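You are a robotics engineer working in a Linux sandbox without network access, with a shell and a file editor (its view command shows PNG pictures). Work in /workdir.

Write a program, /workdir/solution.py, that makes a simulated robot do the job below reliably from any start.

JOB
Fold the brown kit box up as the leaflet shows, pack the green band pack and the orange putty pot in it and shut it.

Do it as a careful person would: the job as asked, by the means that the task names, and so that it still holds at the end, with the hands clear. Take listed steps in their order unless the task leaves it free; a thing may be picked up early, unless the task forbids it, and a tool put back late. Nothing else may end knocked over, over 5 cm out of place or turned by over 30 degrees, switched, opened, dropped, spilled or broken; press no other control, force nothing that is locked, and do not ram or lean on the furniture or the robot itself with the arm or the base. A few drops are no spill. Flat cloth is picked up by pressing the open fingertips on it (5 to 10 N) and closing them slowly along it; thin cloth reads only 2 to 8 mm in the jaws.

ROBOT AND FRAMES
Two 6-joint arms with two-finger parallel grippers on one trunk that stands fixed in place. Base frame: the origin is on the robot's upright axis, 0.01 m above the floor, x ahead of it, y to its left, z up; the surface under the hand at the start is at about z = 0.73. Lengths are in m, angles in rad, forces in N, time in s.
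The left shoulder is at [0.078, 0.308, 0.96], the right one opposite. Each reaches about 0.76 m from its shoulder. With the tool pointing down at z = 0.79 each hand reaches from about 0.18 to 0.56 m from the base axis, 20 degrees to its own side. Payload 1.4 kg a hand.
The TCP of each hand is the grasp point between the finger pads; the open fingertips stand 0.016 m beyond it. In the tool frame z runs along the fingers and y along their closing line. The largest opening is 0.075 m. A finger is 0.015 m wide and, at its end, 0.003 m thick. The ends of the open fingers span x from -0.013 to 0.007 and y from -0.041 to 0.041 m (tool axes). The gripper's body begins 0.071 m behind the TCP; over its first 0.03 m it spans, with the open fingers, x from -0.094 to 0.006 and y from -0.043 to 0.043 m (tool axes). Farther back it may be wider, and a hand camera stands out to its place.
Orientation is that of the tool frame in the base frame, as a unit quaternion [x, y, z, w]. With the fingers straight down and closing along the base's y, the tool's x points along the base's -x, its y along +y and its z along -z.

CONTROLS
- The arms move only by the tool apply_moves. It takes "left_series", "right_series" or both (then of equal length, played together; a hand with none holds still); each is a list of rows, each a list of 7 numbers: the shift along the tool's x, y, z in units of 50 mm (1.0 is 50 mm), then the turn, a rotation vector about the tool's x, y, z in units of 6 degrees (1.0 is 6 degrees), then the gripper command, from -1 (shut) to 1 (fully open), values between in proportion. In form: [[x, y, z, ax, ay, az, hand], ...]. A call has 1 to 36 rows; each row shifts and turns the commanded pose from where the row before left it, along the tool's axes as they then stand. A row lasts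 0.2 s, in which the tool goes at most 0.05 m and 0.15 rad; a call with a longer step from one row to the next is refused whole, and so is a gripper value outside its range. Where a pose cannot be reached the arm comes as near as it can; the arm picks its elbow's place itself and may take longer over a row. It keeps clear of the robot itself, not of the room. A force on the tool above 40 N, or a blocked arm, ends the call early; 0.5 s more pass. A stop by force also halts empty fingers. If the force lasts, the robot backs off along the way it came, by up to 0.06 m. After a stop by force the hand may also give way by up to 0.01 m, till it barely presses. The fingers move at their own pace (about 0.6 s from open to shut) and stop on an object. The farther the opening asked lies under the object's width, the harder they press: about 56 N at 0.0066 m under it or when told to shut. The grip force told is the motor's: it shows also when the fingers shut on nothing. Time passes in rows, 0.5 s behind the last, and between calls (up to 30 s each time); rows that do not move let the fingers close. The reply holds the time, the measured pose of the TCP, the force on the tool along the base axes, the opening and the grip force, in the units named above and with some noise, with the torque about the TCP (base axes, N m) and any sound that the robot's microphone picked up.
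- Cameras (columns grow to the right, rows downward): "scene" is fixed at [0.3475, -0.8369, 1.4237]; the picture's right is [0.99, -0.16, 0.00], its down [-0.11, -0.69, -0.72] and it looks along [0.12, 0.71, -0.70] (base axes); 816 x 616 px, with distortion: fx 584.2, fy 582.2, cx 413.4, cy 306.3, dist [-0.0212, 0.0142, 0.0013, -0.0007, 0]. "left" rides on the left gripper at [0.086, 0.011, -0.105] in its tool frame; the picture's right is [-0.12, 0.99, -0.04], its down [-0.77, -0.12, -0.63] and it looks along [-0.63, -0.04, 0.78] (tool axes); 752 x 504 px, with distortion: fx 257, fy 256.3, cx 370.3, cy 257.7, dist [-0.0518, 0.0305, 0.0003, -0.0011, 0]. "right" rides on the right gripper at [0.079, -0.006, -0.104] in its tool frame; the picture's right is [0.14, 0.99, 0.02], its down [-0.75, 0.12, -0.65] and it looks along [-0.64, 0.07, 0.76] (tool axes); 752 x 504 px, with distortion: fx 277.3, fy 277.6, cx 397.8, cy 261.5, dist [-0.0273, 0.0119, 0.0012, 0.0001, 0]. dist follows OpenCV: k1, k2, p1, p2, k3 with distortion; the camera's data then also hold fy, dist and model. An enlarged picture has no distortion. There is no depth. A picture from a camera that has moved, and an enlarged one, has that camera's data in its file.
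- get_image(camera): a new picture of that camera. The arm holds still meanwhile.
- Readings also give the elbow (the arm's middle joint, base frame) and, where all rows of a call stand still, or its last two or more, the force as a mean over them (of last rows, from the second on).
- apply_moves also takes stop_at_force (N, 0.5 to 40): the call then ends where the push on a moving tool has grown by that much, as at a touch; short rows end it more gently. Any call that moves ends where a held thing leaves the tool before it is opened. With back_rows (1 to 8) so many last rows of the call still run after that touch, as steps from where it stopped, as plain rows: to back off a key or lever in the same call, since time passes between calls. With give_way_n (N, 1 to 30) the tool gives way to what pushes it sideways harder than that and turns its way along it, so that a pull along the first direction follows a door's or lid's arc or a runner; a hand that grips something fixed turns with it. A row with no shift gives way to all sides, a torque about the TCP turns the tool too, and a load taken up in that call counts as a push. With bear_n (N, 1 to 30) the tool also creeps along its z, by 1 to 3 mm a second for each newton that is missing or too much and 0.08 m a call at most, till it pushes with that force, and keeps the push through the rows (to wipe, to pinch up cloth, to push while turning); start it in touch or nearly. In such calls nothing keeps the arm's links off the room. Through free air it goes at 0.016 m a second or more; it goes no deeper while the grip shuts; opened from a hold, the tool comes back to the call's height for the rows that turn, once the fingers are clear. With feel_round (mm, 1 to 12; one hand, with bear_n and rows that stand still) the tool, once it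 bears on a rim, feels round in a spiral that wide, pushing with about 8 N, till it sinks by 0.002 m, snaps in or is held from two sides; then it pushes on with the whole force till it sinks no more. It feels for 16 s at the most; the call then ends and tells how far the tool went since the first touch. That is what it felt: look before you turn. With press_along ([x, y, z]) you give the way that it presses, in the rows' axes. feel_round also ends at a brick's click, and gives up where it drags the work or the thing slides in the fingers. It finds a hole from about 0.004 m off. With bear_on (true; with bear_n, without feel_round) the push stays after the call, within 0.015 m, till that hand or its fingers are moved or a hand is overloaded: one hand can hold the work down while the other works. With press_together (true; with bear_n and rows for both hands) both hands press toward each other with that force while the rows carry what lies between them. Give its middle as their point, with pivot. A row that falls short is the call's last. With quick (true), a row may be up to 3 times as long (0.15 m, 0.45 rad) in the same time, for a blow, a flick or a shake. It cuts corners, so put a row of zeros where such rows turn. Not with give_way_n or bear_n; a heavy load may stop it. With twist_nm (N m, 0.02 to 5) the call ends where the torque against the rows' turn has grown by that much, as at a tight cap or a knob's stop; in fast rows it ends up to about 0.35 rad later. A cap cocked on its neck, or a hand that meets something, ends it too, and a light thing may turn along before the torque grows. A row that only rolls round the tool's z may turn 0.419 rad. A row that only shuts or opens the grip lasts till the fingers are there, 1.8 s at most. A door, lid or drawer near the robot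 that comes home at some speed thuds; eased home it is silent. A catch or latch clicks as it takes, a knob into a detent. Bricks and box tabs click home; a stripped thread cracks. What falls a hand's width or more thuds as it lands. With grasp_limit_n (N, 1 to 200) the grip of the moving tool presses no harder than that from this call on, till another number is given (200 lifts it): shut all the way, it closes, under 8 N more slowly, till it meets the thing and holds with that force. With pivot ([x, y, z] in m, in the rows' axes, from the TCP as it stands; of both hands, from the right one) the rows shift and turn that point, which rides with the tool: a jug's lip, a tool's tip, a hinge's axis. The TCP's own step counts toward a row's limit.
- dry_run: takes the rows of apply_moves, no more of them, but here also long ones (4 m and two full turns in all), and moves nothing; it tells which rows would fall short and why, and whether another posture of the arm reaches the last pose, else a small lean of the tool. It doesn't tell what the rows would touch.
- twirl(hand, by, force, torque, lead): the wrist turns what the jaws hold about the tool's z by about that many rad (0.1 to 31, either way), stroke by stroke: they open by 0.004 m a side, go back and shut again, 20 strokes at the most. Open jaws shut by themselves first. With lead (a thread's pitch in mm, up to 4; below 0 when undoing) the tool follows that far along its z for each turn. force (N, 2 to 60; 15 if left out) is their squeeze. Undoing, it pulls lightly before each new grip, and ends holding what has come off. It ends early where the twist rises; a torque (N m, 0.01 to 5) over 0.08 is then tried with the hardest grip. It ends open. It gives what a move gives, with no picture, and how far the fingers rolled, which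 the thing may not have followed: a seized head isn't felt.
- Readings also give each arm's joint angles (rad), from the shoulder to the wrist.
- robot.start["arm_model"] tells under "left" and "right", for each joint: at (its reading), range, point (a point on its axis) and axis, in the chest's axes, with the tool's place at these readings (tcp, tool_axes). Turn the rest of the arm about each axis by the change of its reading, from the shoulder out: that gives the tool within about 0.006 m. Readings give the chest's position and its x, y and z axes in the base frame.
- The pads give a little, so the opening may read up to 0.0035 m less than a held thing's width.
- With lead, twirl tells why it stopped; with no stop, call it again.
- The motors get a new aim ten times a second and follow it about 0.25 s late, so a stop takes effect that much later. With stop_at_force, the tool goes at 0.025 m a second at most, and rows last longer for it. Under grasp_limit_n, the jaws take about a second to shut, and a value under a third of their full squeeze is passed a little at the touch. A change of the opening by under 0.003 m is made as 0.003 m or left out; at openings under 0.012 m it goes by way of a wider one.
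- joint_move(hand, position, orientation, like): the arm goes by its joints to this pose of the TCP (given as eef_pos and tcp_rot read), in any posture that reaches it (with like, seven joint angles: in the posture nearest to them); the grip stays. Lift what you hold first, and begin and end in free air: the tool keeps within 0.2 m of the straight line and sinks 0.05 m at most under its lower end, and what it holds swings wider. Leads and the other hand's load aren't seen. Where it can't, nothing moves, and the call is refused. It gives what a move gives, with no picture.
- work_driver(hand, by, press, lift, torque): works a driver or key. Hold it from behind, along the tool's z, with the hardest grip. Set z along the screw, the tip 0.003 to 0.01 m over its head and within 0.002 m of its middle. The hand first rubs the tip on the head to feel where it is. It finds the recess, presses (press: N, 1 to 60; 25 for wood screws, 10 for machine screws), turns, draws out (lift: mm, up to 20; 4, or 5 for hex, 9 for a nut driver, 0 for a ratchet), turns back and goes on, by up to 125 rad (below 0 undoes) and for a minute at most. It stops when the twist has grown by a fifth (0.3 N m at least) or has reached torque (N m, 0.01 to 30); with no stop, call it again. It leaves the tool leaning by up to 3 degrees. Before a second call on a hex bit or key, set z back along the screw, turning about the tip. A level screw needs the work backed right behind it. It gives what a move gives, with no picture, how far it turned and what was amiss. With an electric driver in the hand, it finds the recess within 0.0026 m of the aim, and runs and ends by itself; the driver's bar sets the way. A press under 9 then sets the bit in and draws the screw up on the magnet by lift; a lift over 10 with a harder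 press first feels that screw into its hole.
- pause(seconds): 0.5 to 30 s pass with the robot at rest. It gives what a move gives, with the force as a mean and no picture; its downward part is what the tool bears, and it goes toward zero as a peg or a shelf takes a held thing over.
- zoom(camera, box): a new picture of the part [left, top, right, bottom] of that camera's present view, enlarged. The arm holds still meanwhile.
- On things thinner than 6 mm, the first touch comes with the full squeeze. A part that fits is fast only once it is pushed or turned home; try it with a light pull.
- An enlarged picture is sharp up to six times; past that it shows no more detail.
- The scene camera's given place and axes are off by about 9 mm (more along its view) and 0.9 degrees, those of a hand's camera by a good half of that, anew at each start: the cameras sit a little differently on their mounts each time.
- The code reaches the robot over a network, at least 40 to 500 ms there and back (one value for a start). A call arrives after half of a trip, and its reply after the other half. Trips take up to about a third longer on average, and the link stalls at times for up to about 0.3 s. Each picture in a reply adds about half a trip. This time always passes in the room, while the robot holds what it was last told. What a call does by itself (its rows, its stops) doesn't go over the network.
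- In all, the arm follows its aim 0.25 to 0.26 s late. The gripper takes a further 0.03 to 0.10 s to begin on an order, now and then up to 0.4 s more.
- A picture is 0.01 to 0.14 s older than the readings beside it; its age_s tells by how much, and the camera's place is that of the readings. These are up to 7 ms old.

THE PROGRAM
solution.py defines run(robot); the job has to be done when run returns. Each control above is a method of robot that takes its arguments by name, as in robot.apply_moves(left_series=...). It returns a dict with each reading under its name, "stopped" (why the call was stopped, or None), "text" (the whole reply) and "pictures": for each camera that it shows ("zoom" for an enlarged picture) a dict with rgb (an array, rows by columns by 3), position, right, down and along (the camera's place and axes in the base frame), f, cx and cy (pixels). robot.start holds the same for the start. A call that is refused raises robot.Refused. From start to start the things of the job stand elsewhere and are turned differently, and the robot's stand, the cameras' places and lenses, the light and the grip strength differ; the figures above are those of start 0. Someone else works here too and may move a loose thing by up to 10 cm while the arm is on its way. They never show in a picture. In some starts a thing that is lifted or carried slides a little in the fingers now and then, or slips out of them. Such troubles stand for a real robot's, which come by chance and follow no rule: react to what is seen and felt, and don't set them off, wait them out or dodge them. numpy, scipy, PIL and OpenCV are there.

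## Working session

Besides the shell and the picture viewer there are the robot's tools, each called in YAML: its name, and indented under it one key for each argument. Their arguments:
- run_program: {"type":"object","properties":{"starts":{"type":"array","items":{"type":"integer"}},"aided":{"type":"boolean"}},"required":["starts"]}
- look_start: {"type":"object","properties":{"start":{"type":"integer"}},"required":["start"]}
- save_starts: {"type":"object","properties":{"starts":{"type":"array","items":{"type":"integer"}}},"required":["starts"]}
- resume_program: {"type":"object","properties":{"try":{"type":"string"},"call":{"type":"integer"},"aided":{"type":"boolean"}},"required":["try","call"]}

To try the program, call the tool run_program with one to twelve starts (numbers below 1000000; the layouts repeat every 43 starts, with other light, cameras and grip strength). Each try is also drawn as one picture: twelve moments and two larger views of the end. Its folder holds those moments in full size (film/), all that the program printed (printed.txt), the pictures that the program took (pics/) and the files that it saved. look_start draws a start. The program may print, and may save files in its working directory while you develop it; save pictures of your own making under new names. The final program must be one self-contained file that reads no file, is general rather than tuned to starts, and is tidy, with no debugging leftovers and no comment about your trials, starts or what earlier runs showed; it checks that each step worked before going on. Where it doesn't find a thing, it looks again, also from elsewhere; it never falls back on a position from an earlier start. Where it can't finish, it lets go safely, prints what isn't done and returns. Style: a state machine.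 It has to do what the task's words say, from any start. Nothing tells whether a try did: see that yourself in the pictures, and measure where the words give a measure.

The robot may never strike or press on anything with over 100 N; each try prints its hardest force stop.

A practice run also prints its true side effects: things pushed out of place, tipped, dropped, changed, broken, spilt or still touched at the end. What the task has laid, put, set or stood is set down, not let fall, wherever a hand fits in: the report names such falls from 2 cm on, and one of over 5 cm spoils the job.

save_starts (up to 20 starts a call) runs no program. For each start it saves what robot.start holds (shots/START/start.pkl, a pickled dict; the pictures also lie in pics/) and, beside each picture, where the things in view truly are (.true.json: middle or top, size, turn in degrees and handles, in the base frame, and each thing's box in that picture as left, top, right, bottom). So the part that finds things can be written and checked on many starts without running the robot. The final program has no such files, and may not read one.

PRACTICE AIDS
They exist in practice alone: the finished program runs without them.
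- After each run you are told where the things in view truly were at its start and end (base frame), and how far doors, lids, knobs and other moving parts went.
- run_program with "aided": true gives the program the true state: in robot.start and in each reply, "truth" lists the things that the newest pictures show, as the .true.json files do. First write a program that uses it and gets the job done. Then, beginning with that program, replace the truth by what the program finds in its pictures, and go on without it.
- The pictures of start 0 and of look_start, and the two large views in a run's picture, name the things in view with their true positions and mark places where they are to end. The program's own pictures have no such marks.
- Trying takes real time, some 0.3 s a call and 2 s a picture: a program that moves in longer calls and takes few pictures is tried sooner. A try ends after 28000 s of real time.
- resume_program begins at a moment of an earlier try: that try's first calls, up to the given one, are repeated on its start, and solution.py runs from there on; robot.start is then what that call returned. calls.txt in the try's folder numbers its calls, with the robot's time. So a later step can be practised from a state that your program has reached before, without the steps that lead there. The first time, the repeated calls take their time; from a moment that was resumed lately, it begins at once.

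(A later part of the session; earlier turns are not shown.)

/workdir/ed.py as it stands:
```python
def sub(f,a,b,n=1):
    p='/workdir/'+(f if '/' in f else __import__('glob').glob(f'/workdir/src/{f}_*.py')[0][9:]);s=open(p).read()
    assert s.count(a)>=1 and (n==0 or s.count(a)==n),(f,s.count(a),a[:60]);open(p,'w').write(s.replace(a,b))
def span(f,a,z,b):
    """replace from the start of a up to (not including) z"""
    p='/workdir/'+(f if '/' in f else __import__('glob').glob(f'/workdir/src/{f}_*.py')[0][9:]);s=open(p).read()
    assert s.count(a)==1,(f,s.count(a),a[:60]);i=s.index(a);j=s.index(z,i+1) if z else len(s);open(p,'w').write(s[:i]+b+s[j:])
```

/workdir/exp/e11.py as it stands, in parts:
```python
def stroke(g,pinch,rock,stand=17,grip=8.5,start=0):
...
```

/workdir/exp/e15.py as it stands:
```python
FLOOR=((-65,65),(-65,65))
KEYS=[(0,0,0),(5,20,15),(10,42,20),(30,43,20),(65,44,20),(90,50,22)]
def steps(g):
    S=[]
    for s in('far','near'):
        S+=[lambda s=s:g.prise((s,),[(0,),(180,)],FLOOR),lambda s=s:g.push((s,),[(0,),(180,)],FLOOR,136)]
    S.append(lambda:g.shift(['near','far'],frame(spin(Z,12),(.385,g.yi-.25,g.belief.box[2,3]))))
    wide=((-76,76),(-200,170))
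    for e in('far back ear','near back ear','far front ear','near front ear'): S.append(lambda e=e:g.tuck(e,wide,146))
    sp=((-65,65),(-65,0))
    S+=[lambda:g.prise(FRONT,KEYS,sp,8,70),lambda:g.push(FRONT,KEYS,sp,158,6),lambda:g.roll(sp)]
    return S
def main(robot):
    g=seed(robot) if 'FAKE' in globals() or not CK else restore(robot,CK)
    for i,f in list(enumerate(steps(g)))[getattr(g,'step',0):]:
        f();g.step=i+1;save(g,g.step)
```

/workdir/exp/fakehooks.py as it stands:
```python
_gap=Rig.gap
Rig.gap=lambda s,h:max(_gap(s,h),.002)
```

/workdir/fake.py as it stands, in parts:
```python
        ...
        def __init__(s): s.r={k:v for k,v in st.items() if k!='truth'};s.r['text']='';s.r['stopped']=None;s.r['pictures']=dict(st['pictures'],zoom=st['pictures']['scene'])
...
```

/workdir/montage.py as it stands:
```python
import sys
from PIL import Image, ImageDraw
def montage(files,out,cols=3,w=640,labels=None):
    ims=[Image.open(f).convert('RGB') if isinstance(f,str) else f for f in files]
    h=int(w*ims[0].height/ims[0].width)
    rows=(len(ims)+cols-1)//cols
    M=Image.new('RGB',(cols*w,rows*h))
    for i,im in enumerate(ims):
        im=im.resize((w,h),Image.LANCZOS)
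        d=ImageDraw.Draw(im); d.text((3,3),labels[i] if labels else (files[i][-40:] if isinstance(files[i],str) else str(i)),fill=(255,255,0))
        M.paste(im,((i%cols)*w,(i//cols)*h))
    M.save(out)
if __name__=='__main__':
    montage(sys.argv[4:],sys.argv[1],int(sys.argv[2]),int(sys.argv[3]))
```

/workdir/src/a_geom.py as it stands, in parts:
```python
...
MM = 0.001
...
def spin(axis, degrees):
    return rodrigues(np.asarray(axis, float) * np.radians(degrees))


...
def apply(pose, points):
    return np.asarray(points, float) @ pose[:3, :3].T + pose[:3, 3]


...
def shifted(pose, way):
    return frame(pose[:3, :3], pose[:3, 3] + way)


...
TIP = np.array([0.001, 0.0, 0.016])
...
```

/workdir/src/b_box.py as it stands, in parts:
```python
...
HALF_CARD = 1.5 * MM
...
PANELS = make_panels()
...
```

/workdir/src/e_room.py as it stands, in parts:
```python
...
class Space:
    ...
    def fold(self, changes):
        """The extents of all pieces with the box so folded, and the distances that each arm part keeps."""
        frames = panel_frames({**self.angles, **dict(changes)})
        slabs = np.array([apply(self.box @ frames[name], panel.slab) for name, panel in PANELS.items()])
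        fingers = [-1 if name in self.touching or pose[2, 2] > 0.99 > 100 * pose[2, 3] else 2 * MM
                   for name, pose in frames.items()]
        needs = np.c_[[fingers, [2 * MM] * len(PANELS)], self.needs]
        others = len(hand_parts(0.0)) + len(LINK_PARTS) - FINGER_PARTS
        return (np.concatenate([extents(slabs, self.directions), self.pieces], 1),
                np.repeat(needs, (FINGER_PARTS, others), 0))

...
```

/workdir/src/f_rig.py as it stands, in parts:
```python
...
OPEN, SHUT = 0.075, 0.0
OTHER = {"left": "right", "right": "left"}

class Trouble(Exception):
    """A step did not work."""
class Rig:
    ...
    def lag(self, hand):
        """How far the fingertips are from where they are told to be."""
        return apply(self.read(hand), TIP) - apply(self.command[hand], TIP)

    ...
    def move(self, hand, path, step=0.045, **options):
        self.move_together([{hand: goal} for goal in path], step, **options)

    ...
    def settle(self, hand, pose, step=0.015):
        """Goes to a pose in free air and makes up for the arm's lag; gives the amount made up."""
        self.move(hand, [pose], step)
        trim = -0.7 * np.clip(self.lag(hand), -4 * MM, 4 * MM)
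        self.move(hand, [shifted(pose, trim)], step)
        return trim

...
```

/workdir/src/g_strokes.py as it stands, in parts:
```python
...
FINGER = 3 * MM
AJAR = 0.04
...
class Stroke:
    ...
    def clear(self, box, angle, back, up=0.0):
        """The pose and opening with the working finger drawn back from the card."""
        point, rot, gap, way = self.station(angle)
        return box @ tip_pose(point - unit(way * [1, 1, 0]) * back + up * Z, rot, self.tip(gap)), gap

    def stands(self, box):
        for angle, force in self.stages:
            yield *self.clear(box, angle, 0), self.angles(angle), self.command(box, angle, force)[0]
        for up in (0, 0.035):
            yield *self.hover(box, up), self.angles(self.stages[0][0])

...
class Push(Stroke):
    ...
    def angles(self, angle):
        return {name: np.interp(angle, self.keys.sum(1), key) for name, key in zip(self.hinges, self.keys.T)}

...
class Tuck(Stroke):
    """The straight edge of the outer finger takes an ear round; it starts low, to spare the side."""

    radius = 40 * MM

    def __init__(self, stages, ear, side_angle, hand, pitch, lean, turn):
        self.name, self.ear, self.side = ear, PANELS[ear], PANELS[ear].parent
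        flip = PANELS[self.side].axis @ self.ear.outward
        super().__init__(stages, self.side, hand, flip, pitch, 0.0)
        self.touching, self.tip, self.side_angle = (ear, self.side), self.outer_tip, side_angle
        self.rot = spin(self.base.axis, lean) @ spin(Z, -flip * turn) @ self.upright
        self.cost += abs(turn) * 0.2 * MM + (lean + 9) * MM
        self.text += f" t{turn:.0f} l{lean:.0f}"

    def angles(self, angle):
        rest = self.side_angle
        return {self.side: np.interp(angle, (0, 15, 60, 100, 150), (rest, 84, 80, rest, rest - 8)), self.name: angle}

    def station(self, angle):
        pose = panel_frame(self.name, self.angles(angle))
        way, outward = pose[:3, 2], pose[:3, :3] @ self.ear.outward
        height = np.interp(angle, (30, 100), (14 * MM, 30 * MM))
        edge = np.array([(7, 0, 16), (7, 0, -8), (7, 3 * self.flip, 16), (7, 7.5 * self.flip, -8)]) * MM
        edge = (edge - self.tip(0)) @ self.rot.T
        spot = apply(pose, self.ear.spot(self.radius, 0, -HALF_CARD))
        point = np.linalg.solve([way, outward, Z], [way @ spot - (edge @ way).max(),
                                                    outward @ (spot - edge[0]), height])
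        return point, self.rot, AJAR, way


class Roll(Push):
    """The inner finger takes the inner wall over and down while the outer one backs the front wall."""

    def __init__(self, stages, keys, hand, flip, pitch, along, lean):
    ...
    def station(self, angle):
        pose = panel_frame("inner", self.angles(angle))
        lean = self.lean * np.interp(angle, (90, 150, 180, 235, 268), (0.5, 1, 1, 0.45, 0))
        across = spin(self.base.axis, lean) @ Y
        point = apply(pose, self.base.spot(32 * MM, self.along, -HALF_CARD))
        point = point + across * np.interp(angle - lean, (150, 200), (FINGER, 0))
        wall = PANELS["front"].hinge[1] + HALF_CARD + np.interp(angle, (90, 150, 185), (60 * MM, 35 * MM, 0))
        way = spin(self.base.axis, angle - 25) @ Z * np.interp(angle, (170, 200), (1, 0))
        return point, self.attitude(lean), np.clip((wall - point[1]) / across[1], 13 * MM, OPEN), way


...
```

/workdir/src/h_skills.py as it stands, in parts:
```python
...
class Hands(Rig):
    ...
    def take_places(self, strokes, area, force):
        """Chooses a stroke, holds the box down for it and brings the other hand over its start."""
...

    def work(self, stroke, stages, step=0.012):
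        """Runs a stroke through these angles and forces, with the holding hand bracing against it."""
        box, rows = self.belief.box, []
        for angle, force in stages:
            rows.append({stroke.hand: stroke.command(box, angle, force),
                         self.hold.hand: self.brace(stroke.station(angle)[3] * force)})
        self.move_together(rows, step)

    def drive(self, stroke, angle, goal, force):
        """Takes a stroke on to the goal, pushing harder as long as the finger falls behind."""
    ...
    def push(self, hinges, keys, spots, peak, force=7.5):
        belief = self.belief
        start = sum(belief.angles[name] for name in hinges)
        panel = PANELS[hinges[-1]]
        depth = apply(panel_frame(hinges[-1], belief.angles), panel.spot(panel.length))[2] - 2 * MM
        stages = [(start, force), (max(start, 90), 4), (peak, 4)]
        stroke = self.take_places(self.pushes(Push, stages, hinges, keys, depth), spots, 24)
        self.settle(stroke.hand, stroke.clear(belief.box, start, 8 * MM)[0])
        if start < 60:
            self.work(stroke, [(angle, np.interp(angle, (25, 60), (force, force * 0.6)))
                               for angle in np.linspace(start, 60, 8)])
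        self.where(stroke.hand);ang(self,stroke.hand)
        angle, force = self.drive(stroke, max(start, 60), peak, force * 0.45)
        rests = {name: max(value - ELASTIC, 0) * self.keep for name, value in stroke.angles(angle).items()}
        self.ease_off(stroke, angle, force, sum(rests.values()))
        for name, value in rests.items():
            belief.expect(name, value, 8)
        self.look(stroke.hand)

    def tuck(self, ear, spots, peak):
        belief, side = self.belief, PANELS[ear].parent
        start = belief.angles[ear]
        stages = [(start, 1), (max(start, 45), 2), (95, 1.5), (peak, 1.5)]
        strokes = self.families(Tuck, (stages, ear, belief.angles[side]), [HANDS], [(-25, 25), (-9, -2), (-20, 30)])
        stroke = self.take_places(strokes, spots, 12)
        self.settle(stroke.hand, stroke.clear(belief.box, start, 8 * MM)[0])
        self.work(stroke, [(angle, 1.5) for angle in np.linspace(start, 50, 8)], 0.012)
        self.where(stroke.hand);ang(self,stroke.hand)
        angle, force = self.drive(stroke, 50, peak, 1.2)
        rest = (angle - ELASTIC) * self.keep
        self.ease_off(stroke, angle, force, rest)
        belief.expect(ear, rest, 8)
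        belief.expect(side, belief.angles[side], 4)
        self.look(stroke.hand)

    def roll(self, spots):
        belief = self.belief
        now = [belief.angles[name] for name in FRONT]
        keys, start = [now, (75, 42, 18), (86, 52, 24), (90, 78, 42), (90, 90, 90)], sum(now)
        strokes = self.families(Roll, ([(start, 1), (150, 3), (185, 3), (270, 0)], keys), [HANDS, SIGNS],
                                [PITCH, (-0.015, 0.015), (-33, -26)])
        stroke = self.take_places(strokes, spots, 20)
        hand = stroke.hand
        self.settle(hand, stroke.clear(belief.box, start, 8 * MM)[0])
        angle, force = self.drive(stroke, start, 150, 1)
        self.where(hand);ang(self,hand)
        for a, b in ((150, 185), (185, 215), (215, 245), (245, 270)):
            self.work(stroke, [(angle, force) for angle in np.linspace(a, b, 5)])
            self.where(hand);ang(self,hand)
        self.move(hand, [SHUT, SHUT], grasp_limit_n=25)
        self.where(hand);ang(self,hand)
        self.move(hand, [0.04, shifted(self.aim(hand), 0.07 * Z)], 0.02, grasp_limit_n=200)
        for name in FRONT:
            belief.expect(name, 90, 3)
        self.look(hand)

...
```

```bash
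cd /workdir && ./L
```

```text
/workdir/runs/033_start0
#272 roomiest 10.9 -2 Roll left inner at-3 f1 p-2 g0 Hold right [-5 -64] lean [-10 -30] x [-0.7 -0.5]
#274 fit l105/107 box [381 -158 737] 12.4 d [-10 -0 5] 0 front=52/51 rim=26/26 inner=9/10 near=70/69 nfe=91/91 nbe=86/85 far=71/70 ffe=90/90 fbe=84/83
#277 drive 102 102 1 4 front=64.4 | 118 117 1.0 4 front=73.9 rim=28.6 | 133 133 1.1 5 front=81.0 rim=33.9 inner=12.2 | 149 149 1.1 6 front=86.9 rim=38.8 inner=15.0 nfe=98.0 ffe=97.5
#284 t513.3 left tip [3.9 83.2 64.7] lag [1.6 -0.6 4.2] F [0.3 0.5 4.5] gap 65.0 0.2 tilt [-2.1 27] 
#286 t515.6 left tip [2.2 59.7 54.9] lag [0.9 -4.4 10.3] F [-1.7 7.8 7.8] gap 42.2 0.0 tilt [-1.5 26.9] front=96.7 rim=44.9 inner=20.2 near=74.1 nfe=119.6 far=74.7 ffe=118.7
#288 t517.6 left tip [0.4 58.2 51.5] lag [-0.8 -7.2 20.4] F [1.4 12.5 21.5] gap 39.1 13.8 tilt [0.3 21] rim=40.5 inner=32.1 nfe=122.9
#290 t520.1 left tip [-0.6 62.4 47.6] lag [-1.8 -9.1 24.7] F [2.9 7.6 28.4] gap 26.6 14.8 tilt [0.3 12.2] rim=43.0 nfe=127.0 ffe=126.4
#292 t522.1 left tip [-0.3 62.8 46.2] lag [-1.4 -17.1 26] F [2.2 4.2 27.8] gap 13.7 0.2 tilt [-0 5.5] front=99.3 rim=50.1 inner=23.7 nfe=138.7 ffe=137.5 rim=53.3 inner=20.7 ffe=140.2
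#297 fit l116/120 box [379 -160 737] 11.3 d [-12 -2 5] -1 front=77/77 rim=36/36 nfe=91/91 ffe=90/90
#297 CHECKPOINT 12
```

```bash
cd /workdir && ls runs/033_start0/pics/*.png runs/033_start0/film | tr '\n' ' '; P=($(ls runs/033_start0/pics/*left.png)); n=${#P[@]}; python3 montage.py tmp/m.png 2 750 ${P[0]} ${P[n-7]} ${P[n-6]} ${P[n-4]}
```

```text
runs/033_start0/pics/315_left.png runs/033_start0/pics/317_left.png runs/033_start0/pics/321_left.png runs/033_start0/pics/323_left.png runs/033_start0/pics/325_left.png runs/033_start0/pics/327_left.png runs/033_start0/pics/328_left.png runs/033_start0/pics/330_left.png runs/033_start0/pics/332_left.png runs/033_start0/pics/334_left.png runs/033_start0/pics/337_left.png runs/033_start0/pics/339_left.png runs/033_start0/pics/341_left.png  runs/033_start0/film: 00_395s.png 01_422s.png 02_422s.png 03_444s.png 04_444s.png 05_469s.png 06_469s.png 07_495s.png 08_495s.png 09_522s.png 10_522s.png 11_527s.png 
```

View /workdir/tmp/m.png

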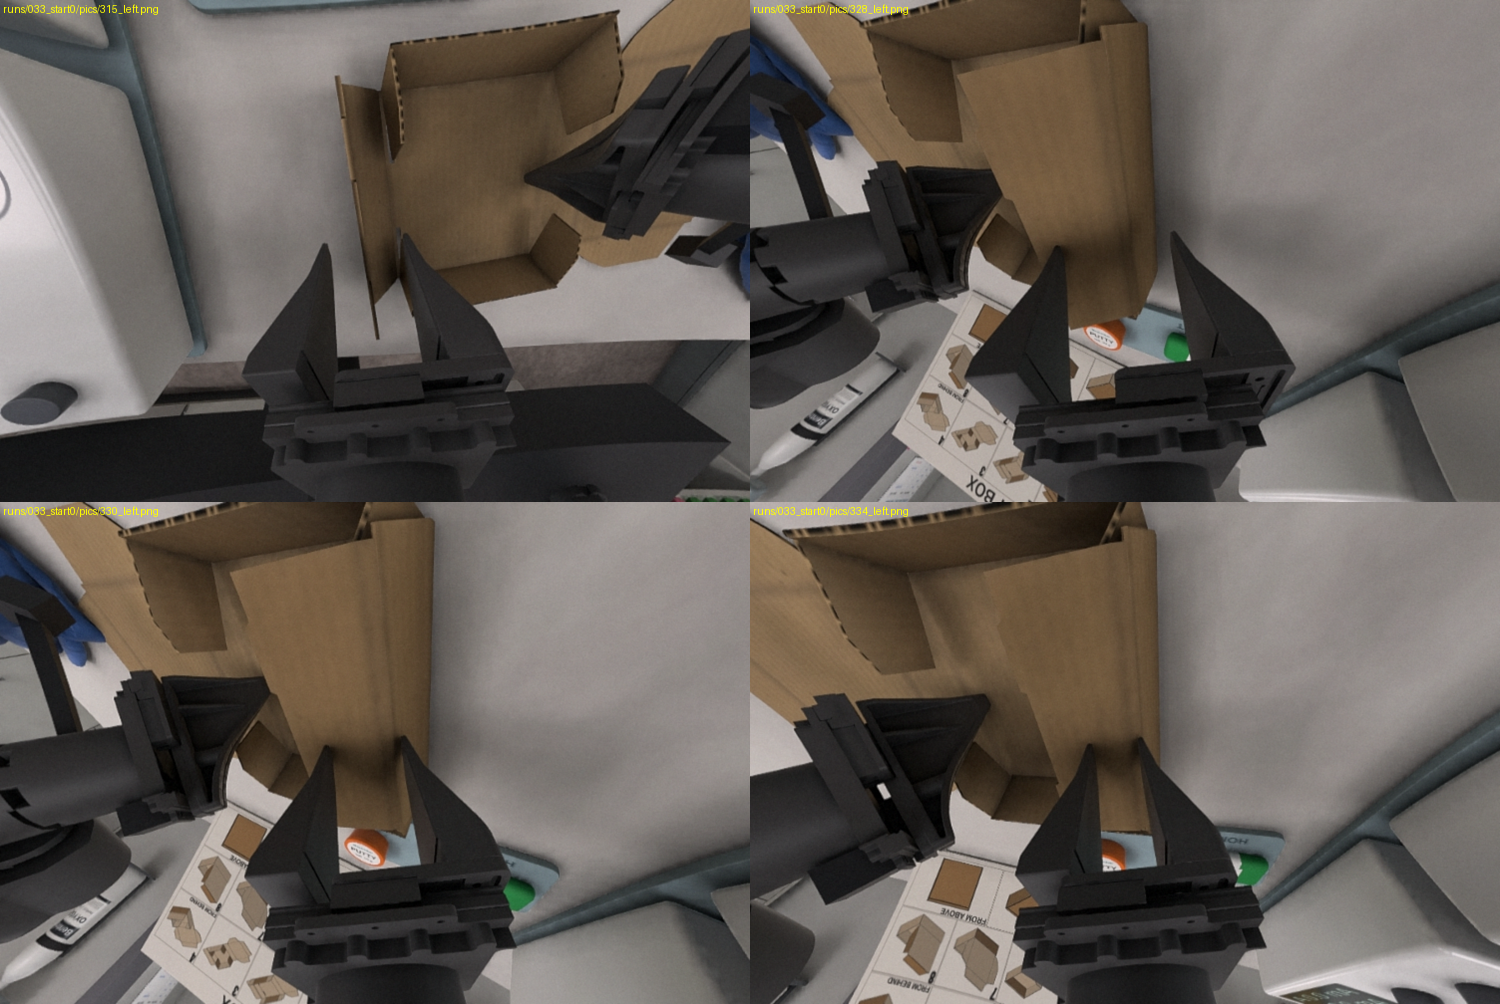

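```bash
cd /workdir && python3 - <<'E'
from ed import *
sub('exp/e15.py',"g.tuck(e,wide,146)","g.tuck(e,wide,112)")
sub('exp/e15.py',"KEYS,sp,158,6","KEYS,sp,145,6")
sub('h',"[now, (75, 42, 18), (86, 52, 24), (90, 78, 42), (90, 90, 90)]","[now, (70, 40, 18), (74, 62, 34), (80, 76, 50), (88, 85, 75), (90, 90, 90)]")
sub('g',"(90, 150, 185), (60 * MM, 35 * MM, 0))","(90, 150, 185, 250), (60 * MM, 35 * MM, 16 * MM, 2 * MM))")
sub('exp/e15.py',"        f();","        globals()['VERB']=i>8\n        f();")
E
./mk exp/e15.py 030_start0/ck108.pkl
```

```text
(no output)
```

resume_program:
  try: "030_start0"
  call: 108
  aided: true

```text
start 0: the program ran to its end; ended at 526 s after 191 calls; force stops 0; side effects: kit box is still touched; kit box inner is still touched; picture: runs/034_start0/film.png
truly, at the start (base frame, m): brown kit box middle [0.387, -0.178, 0.732], turned -168.0 degrees; green band pack middle [0.556, 0.026, 0.749], turned 94.0 degrees; brown kit box inside top [0.388, -0.18, 0.733], turned -168.0 degrees; orange putty pot middle [0.591, -0.101, 0.752], turned 96.0 degrees; blue lead middle [0.452, 0.393, 0.743]; brown kit box right side middle [0.272, -0.202, 0.732], turned to -0.0 degrees (shut 90.0, open 0.0); red lead middle [0.452, 0.361, 0.743]; brown kit box back wall middle [0.409, -0.284, 0.732], turned to 0.0 degrees (shut 90.0, open 0.0); brown kit box right back ear middle [0.294, -0.307, 0.732], turned to -0.0 degrees (shut 90.0, open 0.0); black lead middle [0.453, 0.33, 0.743]; brown kit box front wall middle [0.366, -0.072, 0.732], turned to 0.1 degrees (shut 90.0, open 0.0); brown kit box right front ear middle [0.25, -0.097, 0.732], turned to 0.1 degrees (shut 90.0, open 0.0); blue plug middle [0.223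, 0.39, 0.747], turned 90.0 degrees; red plug middle [0.224, 0.359, 0.747], turned -88.0 degrees; yellow lead middle [0.453, 0.299, 0.743]; brown kit box wall top middle [0.36, -0.043, 0.732], turned to 0.0 degrees (shut 90.0, open 0.0)
truly, at the end (base frame, m): brown kit box middle [0.342, -0.15, 0.732], turned 177.0 degrees; green band pack middle [0.556, 0.026, 0.749], turned 94.0 degrees; brown kit box inside top [0.342, -0.152, 0.733], turned 177.0 degrees; orange putty pot middle [0.591, -0.101, 0.752], turned 96.0 degrees; brown kit box inner wall middle [0.346, -0.087, 0.808], turned to 10.5 degrees (shut 90.0, open 0.0); brown kit box back wall middle [0.337, -0.258, 0.732], turned to 0.0 degrees (shut 90.0, open 0.0); brown kit box wall top middle [0.347, -0.066, 0.787], turned to 41.9 degrees (shut 90.0, open 0.0); brown kit box front wall middle [0.346, -0.066, 0.758], turned to 84.7 degrees (shut 90.0, open 0.0); brown kit box right back ear middle [0.233, -0.253, 0.755], turned to 0.0 degrees (shut 90.0, open 0.0); brown kit box right front ear middle [0.267, -0.072, 0.769], turned to 98.1 degrees (shut 90.0, open 0.0); brown kit box left front ear middle [0.44, -0.083, 0.771], turned to 103.0 degrees (shut 90.0, open 0.0); brown kit box right side middle [0.238, -0.145, 0.755], turned to 60.0 degrees (shut 90.0, open 0.0); brown kit box left back ear middle [0.449, -0.263, 0.749], turned to 0.6 degrees (shut 90.0, open 0.0); brown kit box left side middle [0.454, -0.155, 0.749], turned to 39.6 degrees (shut 90.0, open 0.0); brown kit box lid middle [0.332, -0.361, 0.732], turned to 0.1 degrees (shut 90.0, open 0.0); brown kit box right lid wing middle [0.225, -0.359, 0.732], turned to 0.2 degrees (shut 90.0, open 0.0)
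truly, parts that move: brown kit box right side turns from 90 (shut) to 0 (open) degrees: -0 at the start, -0 to 133.4 on the way, 60 at the end; brown kit box back wall turns from 90 (shut) to 0 (open) degrees: 0 at the start, -0.4 to 1.3 on the way, 0 at the end; brown kit box right back ear turns from 90 (shut) to 0 (open) degrees: -0 at the start, -0 to -0 on the way, 0 at the end; brown kit box front wall turns from 90 (shut) to 0 (open) degrees: 0.1 at the start, -2.8 to 124.5 on the way, 84.7 at the end; brown kit box right front ear turns from 90 (shut) to 0 (open) degrees: 0.1 at the start, 0 to 159.7 on the way, 98.1 at the end; brown kit box wall top turns from 90 (shut) to 0 (open) degrees: 0 at the start, 0 to 75.1 on the way, 41.9 at the end; brown kit box right lid wing turns from 90 (shut) to 0 (open) degrees: -0 at the start, -0 to 0.2 on the way, 0.2 at the end; brown kit box inner wall turns from 90 (shut) to 0 (open) degrees: 0 at the start, 0 to 21.3 on the way, 10.5 at the end
```

```bash
cd /workdir && ./L | cut -c1-400
```

```text
/workdir/runs/034_start0
#108 roomiest 21.0 0 Tuck right far at0 f1 p5 t0 l-9 g0 Hold left [-33 127] lean [-2 0] x [-0.7 -0.7]
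#112 fit l93/110 box [379 -155 734] 12.7 d [-12 -0 2] 0 near=77/77 far=76/76
#119 felt 2.7
#122 fit r86/86 box [379 -156 733] 12.8 d [-12 -1 1] 0  far=22.6
#127 drive 66 26 1.2 12 | 42 11 4.0 3 | 27 15 4.0 6 | 31 16 4.0 6 | 32 33 4.0 5 | 49 68 3.9 17 far=70.8 fbe=6.6
#137 fit r1/93 box [379 -156 733] 12.8 d [27 -10 1] 12 far=56/56 fbe=1/1
#137 CHECKPOINT 6
#137 roomiest 17.8 -1 Tuck right near at0 f-1 p-8 t-11 l-8 g0 Hold left [-33 127] lean [-2 0] x [-0.7 -0.7]
#139 fit r1/116 box [379 -156 733] 12.9 d [27 -10 1] 12  
#144 drive 66 69 1.2 1 | 85 90 0.9 2 | 106 107 0.4 2 | 112 113 0.3 3 
#152 fit r0/99 box [379 -156 733] 12.9 d [27 -10 1] 12 
#152 CHECKPOINT 7
#152 roomiest 9.8 21 Tuck right far at0 f-1 p25 t-8 l-4 g0 Hold left [-52 130] lean [-8 16] x [0.2 0.9]
#156 fit l147/158 box [353 -143 734] 3.2 d [1 3 2] 2 
#158 fit l158/163 box [351 -143 734] 2.3 d [-1 3 2] 1 
#166 fit r85/85 box [349 -143 734] 1.5 d [-3 3 2] 0  front=-2.3 far=96.9 ffe=31.1
#171 drive 66 68 1.2 5 | 84 83 1.0 3 | 99 99 1.1 4 | 112 113 1.1 4 front=-0.1 far=71.3 ffe=116.0
#179 fit r62/63 box [343 -146 733] -1.4 d [1 5 1] 2 far=57/56 ffe=67/66
#179 CHECKPOINT 8
#179 roomiest 3.5 26 Tuck left near at0 f1 p25 t29 l-4 g0 Hold right [43 -149] lean [0 1] x [-0.3 1]
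#184 fit r115/118 box [334 -154 734] -2.5 d [-8 -4 2] 0 
#186 fit r125/125 box [333 -155 734] -2.3 d [-9 -5 2] 1 rim=2
#192 felt 2.2
#196 fit l101/155 box [335 -153 735] -2.8 d [-7 -3 3] 0  near=86.2 nfe=62.6
#201 drive 66 72 1.2 3 | 88 90 0.6 3 | 106 103 0.4 4 | 112 111 0.7 4 near=71.9 nfe=116.4
#209 fit l125/129 box [336 -151 735] -2.6 d [-6 -1 3] 0 nfe=67/67
#209 CHECKPOINT 9
#209 roomiest 21.3 0 Prise left inner at6 f1 p-1 g51 Hold right [6 -40] lean [1 0] x [-1 0.1]
#213 fit r104/109 box [332 -150 735] -1.7 d [-10 -0 3] 1 
#220 fit l115/120 box [337 -148 735] -2.1 d [-5 2 3] 1 
#222 fit l104/114 box [338 -147 735] -2.2 d [-4 3 3] 1 
#229 t432.1 left tip [8.4 172 -0.9] lag [-1 1 5.3] F [-3 1.8 11.6] gap 50.9 0.1 tilt [-0.6 6.8]
#230 t434.4 left tip [10.1 157.9 2.4] lag [-14.1 45.8 -10.8] F [1.2 11 1.7] gap 52.1 5.4 tilt [-1.3 7.8]
#232 t440.9 left tip [9.6 120.3 57.2] lag [-9.4 18 -0.7] F [-4.1 8.3 4.3] gap 51.3 1.3 tilt [-1.6 9.2] rim=53.9 inner=21.0
#236 fit l110/128 box [337 -146 735] -2.1 d [-5 4 3] 1 rim=22/22 inner=6/6
#236 CHECKPOINT 10
#236 roomiest 18.2 3 Push left inner at-6 f1 p-6 g61 Hold right [-6 -65] lean [1 -18] x [-0.7 0.7]
#240 fit r60/68 box [336 -152 735] -2.8 d [-6 -2 3] 0 
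#242 fit r66/74 box [335 -153 735] -2.4 d [-7 -3 3] 1 
#249 fit l131/150 box [339 -149 736] -2.0 d [-3 1 4] 1 
#252 t480.3 left tip [5.8 110.8 49.4] lag [0.1 2.4 0.2] F [-4.5 4.9 -0.9] gap 61.2 0.2 tilt [-7.5 11.3] front=14.3 rim=46.9 inner=15.2
#254 drive 76 83 2.7 8 front=21.5 | 99 104 2.0 5 front=45.0 rim=44.3 | 120 122 1.5 4 front=61.1 near=68.3 nfe=76.6 ffe=73.9 | 138 138 1.3 4 front=75.2 nfe=83.3 far=54.1 ffe=90.2 | 145 142 1.3 4 front=78.9 nfe=87.6 ffe=94.6 | 145 144 1.6 4 nfe=89.9
#266 t493.9 left tip [2.4 29.7 85.4] lag [0.8 5.6 2.8] F [-4.8 8.8 1] gap 61.2 0.3 tilt [-7.2 7.1] 
#270 fit l90/96 box [336 -149 736] -1.9 d [-6 1 4] 1 front=45/44 rim=29/29 inner=9/9 nfe=67/67 ffe=67/66
#270 CHECKPOINT 11
#270 roomiest 19.3 -5 Roll left inner at-1 f1 p-4 g0 Hold right [-6 -65] lean [1 -18] x [-0.7 0.7]
#272 fit l94/101 box [337 -150 736] -2.0 d [-5 -0 4] 1 
#275 drive 98 99 1 3 front=56.7 rim=31.7 nfe=74.2 | 115 113 0.9 2 front=65.5 rim=35.8 nfe=78.7 ffe=74.5 | 129 127 1.1 2 front=73.6 rim=38.0 inner=11.5 nfe=82.5 ffe=85.2 | 143 139 1.3 4 front=77.1 rim=42.9 nfe=84.6 ffe=92.5 | 150 147 1.7 6 front=80.4 inner=14.2 nfe=90.0 ffe=96.9 | 150 149 2.0 7 
#286 t513.7 left tip [5.6 85.6 65.4] lag [-1.2 -1.1 4.6] F [-2.9 3 4.8] gap 55.9 0.4 tilt [-4.2 27.7] 
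#288 t516.0 left tip [5.4 65.3 54.8] lag [0.1 -12.7 12.8] F [-2.6 4.4 6.3] gap 48.3 1.6 tilt [-3.5 28.9] front=92.3 rim=48.7 inner=17.2 near=72.2 nfe=113.7 far=57.0 ffe=120.4
#290 t518.0 left tip [3.8 58.9 51.1] lag [-1.3 -15 19.7] F [-0.6 8.5 17.7] gap 39.9 5.6 tilt [-2.4 23] front=96.4 inner=21.3 near=76.1 nfe=123.3 far=60.0 ffe=132.2
#292 t519.9 left tip [4.4 53.1 42] lag [-0.6 -21.1 18.8] F [-1.6 2.3 13.8] gap 24.7 5.0 tilt [-3.3 14.6] front=114.8 rim=53.2 inner=19.1 near=54.5 nfe=154.3 far=52.2 ffe=150.4
#294 t522.4 left tip [5.7 54.8 36.9] lag [0.7 -25 16.6] F [-0.9 0.8 15.4] gap 14.8 16.6 tilt [-3.7 6.1] front=122.7 rim=74.7 inner=13.4 near=44.0 nfe=159.5 far=42.4 ffe=159.0
#296 t523.7 left tip [6.2 54.5 36.2] lag [1.2 -25.4 15.9] F [1.8 -4.3 17.2] gap 14.1 21.0 tilt [-4 6.3] near=41.1 far=39.6
#299 fit l90/97 box [337 -148 736] -2.2 d [-5 2 4] 1 front=85/85 rim=42/42 inner=10/10 near=60/60 nfe=98/98 ffe=103/103
#299 CHECKPOINT 12
```

```bash
cd /workdir && grep -H -B1 -E "(near|far)=1(3[4-9]|[4-7][0-9])" runs/*/log.txt | sed 's/  */ /g; s/_start0.log.txt//' | cut -c1-220 | head -30; grep -h -A3 -E "(near|far)=1(3[6-9]|[4-7][0-9])" runs/*/log.txt | grep fit | sed 's/  */ /g' | cut -c1-200 | head
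```

```text
runs/022-#105 t174.9 left tip [-49.3 60.7 -2.8] lag [ 10.5 -19.5 18.4] F [-0.9 0.2 24. ] gap 0.0 41.2 tilt [-4.6 13.1]
runs/022:#106 t174.9 far=141.4 ffe=-13.6 fbe=-13.6
--
runs/022-#123 t192.8 left tip [-49.1 60.7 -2.9] lag [ 10.6 -19.5 18.3] F [-0.2 0.4 23.7] gap 0.0 41.1 tilt [-4.7 13.1]
runs/022:#124 t192.8 far=148.3 ffe=-32.8 fbe=-32.7
--
runs/022-#141 t210.7 left tip [-49.1 60.7 -2.9] lag [ 10.7 -19.5 18.3] F [ 0.2 0.2 23.9] gap 0.0 40.9 tilt [-4.7 13.1]
runs/022:#142 t210.7 far=160.2 ffe=-76.0 fbe=-73.7
```

```bash
cd /workdir && ./L 022 70 150 | grep -v " left tip" | cut -c1-260
```

```text
/workdir/runs/022_start0
#87 goal 134 a 134.0 force 2.3 n 5
#87 t137.4 right tip [31 -28.9 25.8] lag [17.2 2.6 0.2] F [6.1 -0.6 -1] gap 74.9 0.6 tilt [-0.2 -0.5]
#105 goal 150 a 149.0 force 7.1 n 13
#105 t174.9 right tip [23.6 -30 19.9] lag [38 4.6 5.9] F [5.5 0.5 8.2] gap 74.9 0.2 tilt [-0.4 -0.5]
#123 goal 165 a 162.0 force 10.7 n 13
#123 t192.8 right tip [20.7 -29.1 11.8] lag [39.7 8.9 9.2] F [3 -1.3 18.7] gap 74.9 0.1 tilt [-0.5 -0.7]
#141 goal 178 a 170.0 force 10.9 n 13
#141 t210.7 right tip [19.1 -27.2 7.4] lag [22.2 11.7 12.9] F [-2.9 0.1 23.9] gap 74.9 0.0 tilt [-0.3 -1.4]
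#145 CHECKPOINT 
```

```bash
cd /workdir && python3 - <<'E'
from ed import *
sub('exp/e15.py',"g.tuck(e,wide,112)","g.tuck(e,wide,124)")
sub('exp/e15.py',"FLOOR,136)","FLOOR,142)")
sub('exp/e15.py',"KEYS,sp,145,6","KEYS,sp,140,6")
sub('g',"np.interp(angle, (30, 100), (14 * MM, 30 * MM))","np.interp(angle, (50, 120), (18 * MM, 15 * MM))")
sub('g',"np.interp(angle, (0, 15, 60, 100, 150), (rest, 84, 80, rest, rest - 8))","np.interp(angle, (0, 15, 60, 100), (rest, 86, 84, rest))")
sub('g','''        return point, self.rot, AJAR, way
''','''        return point, self.rot, AJAR, way

    def hover(self, box, up=0.06):
        overhang = min(up, 0.035) / np.tan(np.radians(self.side_angle))
        return self.clear(box, self.stages[0][0], 11 * MM + overhang, up)
''')
sub('g',"super().__init__(stages, self.side, hand, flip, pitch, 0.0)","super().__init__(stages, self.side, hand, flip, flip * pitch, 0.0)")
sub('g',"""        for up in (0, 0.035):
            yield *self.hover(box, up), self.angles(self.stages[0][0])""","""        for stand in (self.hover(box, 0), self.hover(box)):
            yield *stand, self.angles(self.stages[0][0])""")
sub('h',"[(-25, 25), (-9, -2), (-20, 30)]","[(-30, -8), (-9, -2), (-20, 30)]")
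sub('h',"self.settle(stroke.hand, stroke.clear(belief.box, start, 8 * MM)[0])","self.lower(stroke)",2)
sub('h',"self.settle(hand, stroke.clear(belief.box, start, 8 * MM)[0])","self.lower(stroke)")
sub('h','''    def work(self''','''    def lower(self, stroke):
        """Brings the fingers down beside the card."""
        hand, box = stroke.hand, self.belief.box
        trim = self.settle(hand, stroke.hover(box)[0])
        self.move(hand, [shifted(stroke.hover(box, up)[0], trim) for up in (0.03, 0)], 0.015)
        if self.lag(hand)[2] > 6 * MM:
            raise Trouble("the fingers came down on the card")

    def work(self''')
sub('h',"[now, (70, 40, 18), (74, 62, 34), (80, 76, 50), (88, 85, 75), (90, 90, 90)]","[now, (80, 40, 15), (84, 66, 30), (86, 76, 50), (88, 85, 75), (90, 90, 90)]")
sub('h',"(-33, -26)","(-20, -10)")
sub('h',"        angle, force = self.drive(stroke, start, 150, 1)\n","        self.work(stroke, [(angle, np.interp(angle, (start, 150), (1, 4))) for angle in np.linspace(start, 150, 8)])\n        force = 4\n")
sub('h',"((150, 185), (185, 215),","((150, 170), (170, 190), (190, 215),")
sub('g',"way = spin(self.base.axis, angle - 25) @ Z * np.interp(angle, (170, 200), (1, 0))","way = spin(self.base.axis, np.interp(angle, (90, 130, 150), (90, 150, 180))) @ Z * np.interp(angle, (200, 260), (1, 0))")
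sub('g',"(60 * MM, 35 * MM, 16 * MM, 2 * MM)","(50 * MM, 25 * MM, 12 * MM, 2 * MM)")
E
./mk exp/e15.py && python3 fake.py 0 && grep " roomiest " tmp/fake0/log.txt | cut -c1-200 | tail -7;  grep -A1 " Tuck " tmp/fake0/log.txt | tail -3
```

```text
0 cpu29 t423 n199 short0 18/11 17/1 15/14 13/9 35/0 16/2 22/-4 -0/34 16/8 15/2 3/22 11/0
#68 roomiest 15.8 2 Tuck right far at0 f1 p-8 t-0 l-9 g0 Hold left [  7. 156.] lean [-4.  8.] x [-1. -0.]
#87 roomiest 21.8 -4 Tuck right near at0 f-1 p8 t-0 l-9 g0 Hold left [  7. 156.] lean [-4.  8.] x [-1. -0.]
#102 roomiest -0.5 34 Tuck right far at0 f-1 p27 t1 l-9 g0 Hold left [-66. 119.] lean [-10.  26.] x [-0.1  0.9]
#122 roomiest 15.9 8 Tuck right near at0 f1 p-21 t15 l-9 g0 Hold left [ 63. 170.] lean [10.  1.] x [-0.9  0.5]
#142 roomiest 15.0 2 Prise left inner at-13 f1 p6 g58 Hold right [-13. -39.] lean [-1. -0.] x [-1.  -0.1]
#156 roomiest 3.2 22 Push left inner at-6 f-1 p-15 g44 Hold right [  1. -54.] lean [ -3. -15.] x [-1.  -0.2]
#180 roomiest 10.6 0 Roll left inner at5 f1 p-10 g0 Hold right [  1. -54.] lean [ -3. -15.] x [-1.  -0.2]
--
#122 roomiest 15.9 8 Tuck right near at0 f1 p-21 t15 l-9 g0 Hold left [ 63. 170.] lean [10.  1.] x [-0.9  0.5]
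#123 TEXT None ['']
```

```bash
cd /workdir && python3 - <<'E'
from ed import *
sub('h',"[(-30, -8), (-9, -2)","[(-30, 25), (-9, -2)")
sub('g',"(50, 120), (18 * MM, 15 * MM)","(20, 60, 125), (16 * MM, 26 * MM, 14 * MM)")
E
./mk exp/e15.py 030_start0/ck042.pkl
```

```text
(no output)
```

resume_program:
  try: "030_start0"
  call: 42
  aided: true

```text
start 0: the program ran to its end; ended at 375 s after 162 calls; force stops 1, the hardest at 56 N; side effects: none; picture: runs/035_start0/film.png
truly, at the start (base frame, m): brown kit box middle [0.387, -0.178, 0.732], turned -168.0 degrees; green band pack middle [0.556, 0.026, 0.749], turned 94.0 degrees; brown kit box inside top [0.388, -0.18, 0.733], turned -168.0 degrees; orange putty pot middle [0.591, -0.101, 0.752], turned 96.0 degrees; blue lead middle [0.452, 0.393, 0.743]; brown kit box right side middle [0.272, -0.202, 0.732], turned to -0.0 degrees (shut 90.0, open 0.0); red lead middle [0.452, 0.361, 0.743]; brown kit box back wall middle [0.409, -0.284, 0.732], turned to 0.0 degrees (shut 90.0, open 0.0); brown kit box right back ear middle [0.294, -0.307, 0.732], turned to -0.0 degrees (shut 90.0, open 0.0); black lead middle [0.453, 0.33, 0.743]; brown kit box front wall middle [0.366, -0.072, 0.732], turned to 0.1 degrees (shut 90.0, open 0.0); brown kit box right front ear middle [0.25, -0.097, 0.732], turned to 0.1 degrees (shut 90.0, open 0.0); blue plug middle [0.223, 0.39, 0.747], turned 90.0 degrees; red plug middle [0.224, 0.359, 0.747], turned -88.0 degrees; yellow lead middle [0.453, 0.299, 0.743]; brown kit box wall top middle [0.36, -0.043, 0.732], turned to 0.0 degrees (shut 90.0, open 0.0)
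truly, at the end (base frame, m): brown kit box middle [0.371, -0.172, 0.732], turned 179.0 degrees; green band pack middle [0.556, 0.026, 0.749], turned 94.0 degrees; brown kit box inside top [0.371, -0.174, 0.733], turned 179.0 degrees; orange putty pot middle [0.591, -0.101, 0.752], turned 96.0 degrees; brown kit box inner wall middle [0.373, -0.005, 0.732], turned to 0.1 degrees (shut 90.0, open 0.0); brown kit box wall top middle [0.373, -0.034, 0.732], turned to 0.3 degrees (shut 90.0, open 0.0); brown kit box front wall middle [0.372, -0.064, 0.732], turned to 0.0 degrees (shut 90.0, open 0.0); brown kit box left front ear middle [0.464, -0.066, 0.759], turned to 10.3 degrees (shut 90.0, open 0.0); kit goods board middle [0.57, -0.02, 0.735], turned -80.0 degrees; suction unit middle [0.324, 0.179, 0.789], turned -179.0 degrees; brown kit box right front ear middle [0.273, -0.064, 0.757], turned to -1.2 degrees (shut 90.0, open 0.0); brown kit box left side middle [0.468, -0.173, 0.758], turned to 78.6 degrees (shut 90.0, open 0.0); muscle stimulator middle [0.584, 0.181, 0.789], turned -179.0 degrees; electrotherapy board middle [0.453, 0.27, 0.735], turned -179.0 degrees; brown kit box right side middle [0.273, -0.171, 0.757], turned to 74.5 degrees (shut 90.0, open 0.0); brown kit box right lid wing middle [0.262, -0.386, 0.732], turned to 0.9 degrees (shut 90.0, open 0.0)
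truly, parts that move: brown kit box right side turns from 90 (shut) to 0 (open) degrees: -0 at the start, -0 to 135.5 on the way, 74.5 at the end; brown kit box back wall turns from 90 (shut) to 0 (open) degrees: 0 at the start, -1.2 to 0.1 on the way, -0.1 at the end; brown kit box right back ear turns from 90 (shut) to 0 (open) degrees: -0 at the start, -2.2 to 125.6 on the way, 72.6 at the end; brown kit box front wall turns from 90 (shut) to 0 (open) degrees: 0.1 at the start, 0 to 0.6 on the way, 0 at the end; brown kit box right front ear turns from 90 (shut) to 0 (open) degrees: 0.1 at the start, -2.2 to 0.1 on the way, -1.2 at the end; brown kit box wall top turns from 90 (shut) to 0 (open) degrees: 0 at the start, -0.1 to 0.3 on the way, 0.3 at the end; brown kit box right lid wing turns from 90 (shut) to 0 (open) degrees: -0 at the start, -0 to 0.9 on the way, 0.9 at the end; brown kit box inner wall turns from 90 (shut) to 0 (open) degrees: 0 at the start, 0 to 0.2 on the way, 0.1 at the end
```

```bash
cd /workdir && ./L | cut -c1-400
```

```text
/workdir/runs/035_start0
#42 roomiest 17.7 1 Push right far at-11 f1 p14 g40 Hold left [-35 32] lean [3 33] x [0.8 0.5]
#44 fit r109/109 box [378 -176 733] 12.0 d [-8 -0 1] 1 far=15/14 far=73.4
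#50 drive 76 87 3.4 3 | 103 107 2.3 2 | 123 126 1.9 3 | 142 142 1.6 4 far=135.7 ffe=-2.6 fbe=-2.5
#58 fit r106/109 box [374 -176 733] 12.0 d [-12 0 1] 1 far=78/78
#58 CHECKPOINT 2
#58 roomiest 10.3 19 Prise right near at-25 f-1 p-24 g57 Hold left [8 5] lean [-10 22] x [-0.9 0.2]
#62 fit l124/143 box [371 -178 732] 12.5 d [-15 -2 0] 1 
#70 fit r113/113 box [372 -176 734] 11.7 d [-14 1 2] 0  near=36.2
#81 fit r115/115 box [372 -174 733] 12.9 d [-17 -1 1] 0 near=16/16
#81 CHECKPOINT 3
#81 roomiest 8.3 27 Push right near at-14 f-1 p-24 g57 Hold left [4 61] lean [-3 14] x [-1 0.1]
#85 fit l136/137 box [372 -174 733] 12.6 d [-17 -1 1] 0 
#93 felt 2.5
#96 fit r105/105 box [374 -172 733] 12.5 d [-15 2 1] -1  near=62.7
#102 drive 76 83 3.4 1 | 99 100 2.7 1 | 116 117 2.6 1 | 133 132 2.5 2 | 142 140 2.6 1 near=135.5 nfe=-2.2 nbe=-2.2
#111 fit r92/92 box [377 -173 733] 13.5 d [-14 -0 1] 0 near=79/78
#111 CHECKPOINT 4
#112 roomiest 29.8 0 Grip right near at-0 f-1 p-0 g0
#115 fit r106/108 box [377 -170 733] 13.5 d [-12 2 1] 0 
#119 fit r118/120 s281/308 box [388 -147 733] 12.4 d [-12 2 1] 0 
#119 CHECKPOINT 5
#119 roomiest 16.6 3 Tuck right far at0 f1 p7 t1 l-7 g0 Hold left [-25 163] lean [-0 -2] x [-1 -0.2]
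#123 fit l91/101 box [387 -147 734] 12.3 d [-13 2 2] 0 
#132 fit r111/113 box [390 -153 733] 12.3 d [-10 -4 1] 0 
#134 fit r112/113 box [391 -156 733] 12.2 d [-9 -7 1] 0  fbe=55.2
#140 drive 66 69 1.2 6 | 85 85 0.9 6 | 101 97 0.9 2 | 113 112 1.3 2 | 124 127 1.4 2 far=72.7 fbe=124.8
#149 fit r97/99 box [386 -152 732] 12.5 d [-14 -3 0] 0 fbe=72/72
#149 CHECKPOINT 6
#149 roomiest 22.6 -5 Tuck right near at0 f-1 p-1 t-0 l-9 g0 Hold left [-25 163] lean [-0 -2] x [-1 -0.2]
#151 fit r112/115 box [389 -151 732] 12.4 d [-11 -2 0] 0  nbe=59.9
#157 drive 66 69 1.2 4 | 85 86 0.9 2 | 102 103 0.8 1 | 119 120 0.7 1 | 124 126 0.6 1 near=74.8 nbe=125.6
#166 fit r120/122 box [388 -150 732] 12.2 d [-12 -1 0] 0 nbe=74~3/73
#166 CHECKPOINT 7
#166 roomiest 9.1 23 Tuck right far at0 f-1 p28 t-3 l-5 g0 Hold left [-65 125] lean [-9 15] x [0 1]
#170 fit l137/159 box [387 -146 732] 12.3 d [-13 3 0] 0 
#178 fit r85/87 box [391 -146 733] 11.3 d [-9 3 1] -1 
#180 fit r82/84 box [391 -148 733] 11.3 d [-9 1 1] -1  far=92.2 ffe=22.4
#186 drive 66 62 1.2 10 | 78 81 1.6 12 | 97 104 1.3 11 | 120 117 0.6 12 | 124 123 0.9 12 
#195 fit r20/86 box [394 -151 733] 11.4 d [23 20 1] 12 far=79/79 ffe=10/10
#195 CHECKPOINT 8
#195 roomiest 4.7 15 Tuck right near at0 f1 p-14 t16 l-9 g0 Hold left [76 170] lean [6 3] x [-0.8 0.5]
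#199 fit l15/144 box [393 -160 733] 12.3 d [22 11 1] 13 
#201 fit l104/119 box [366 -169 733] 0.8 d [-5 2 1] 2 
#203 fit l82/92 box [360 -170 731] -1.4 d [-11 1 -1] 0 
#204 TEXT stopped in row 2 (left hand): the force on the tool passed its limit at 56 N (the readings are from after the stop); the commanded pose is now the measured one ['stops so far: 1, the hardest at 56 N', 'stopped in row 2 (left hand): the force on the t
#204 Traceback (most recent call last): >run:1581 >main:1615 ><lambda>:1607 >tuck:1451 >take_places:1335 >hold_down:1343 >land:1022 >settle:1012 >move:985 >move_together:982
<run_path>.Trouble: a move was cut short
```

```bash
cd /workdir && python3 - <<'E'
from ed import *
span('g',"        edge = np.array([(7, 0, 16)","        return point, self.rot, AJAR, way","""        length = (0.048 - height) / -self.rot[2, 2]
        edge = np.array([(0.007, self.flip * back * (FINGER + 0.2 * up), TIP[2] - up)
                         for up in (length, 0) for back in (0, 1)])
        edge = (edge - self.tip(0)) @ self.rot.T
        spot = apply(pose, self.ear.spot(self.radius, 0, -HALF_CARD) + 20 * MM * self.base.outward)
        point = np.linalg.solve([way, outward, Z], [way @ spot - (edge @ way).max(),
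                                                    outward @ (spot - edge[0]), height])
""")
sub('g',"(20, 60, 125), (16 * MM, 26 * MM, 14 * MM)","(20, 60, 125), (20 * MM, 28 * MM, 18 * MM)")
sub('g',"radius = 40 * MM","radius = 42 * MM")
sub('e',"else 2 * MM\n","else 5 * MM\n")
sub('e',"[2 * MM] * len(PANELS)","[4 * MM] * len(PANELS)")
sub('h',"take_places(strokes, spots, 12)","take_places(strokes, spots, 18)")
sub('h',"for up in (0.03, 0)], 0.015)","for up in (0.03, 0)], 0.015, stop_at_force=GUARD)")
sub('f',"        self.move(hand, [pose], step)\n","        self.move(hand, [pose], step, stop_at_force=GUARD)\n")
sub('f',"OTHER = {","GUARD = 22\nOTHER = {")
E
./mk exp/e15.py 035_start0/ck166.pkl
```

```text
(no output)
```

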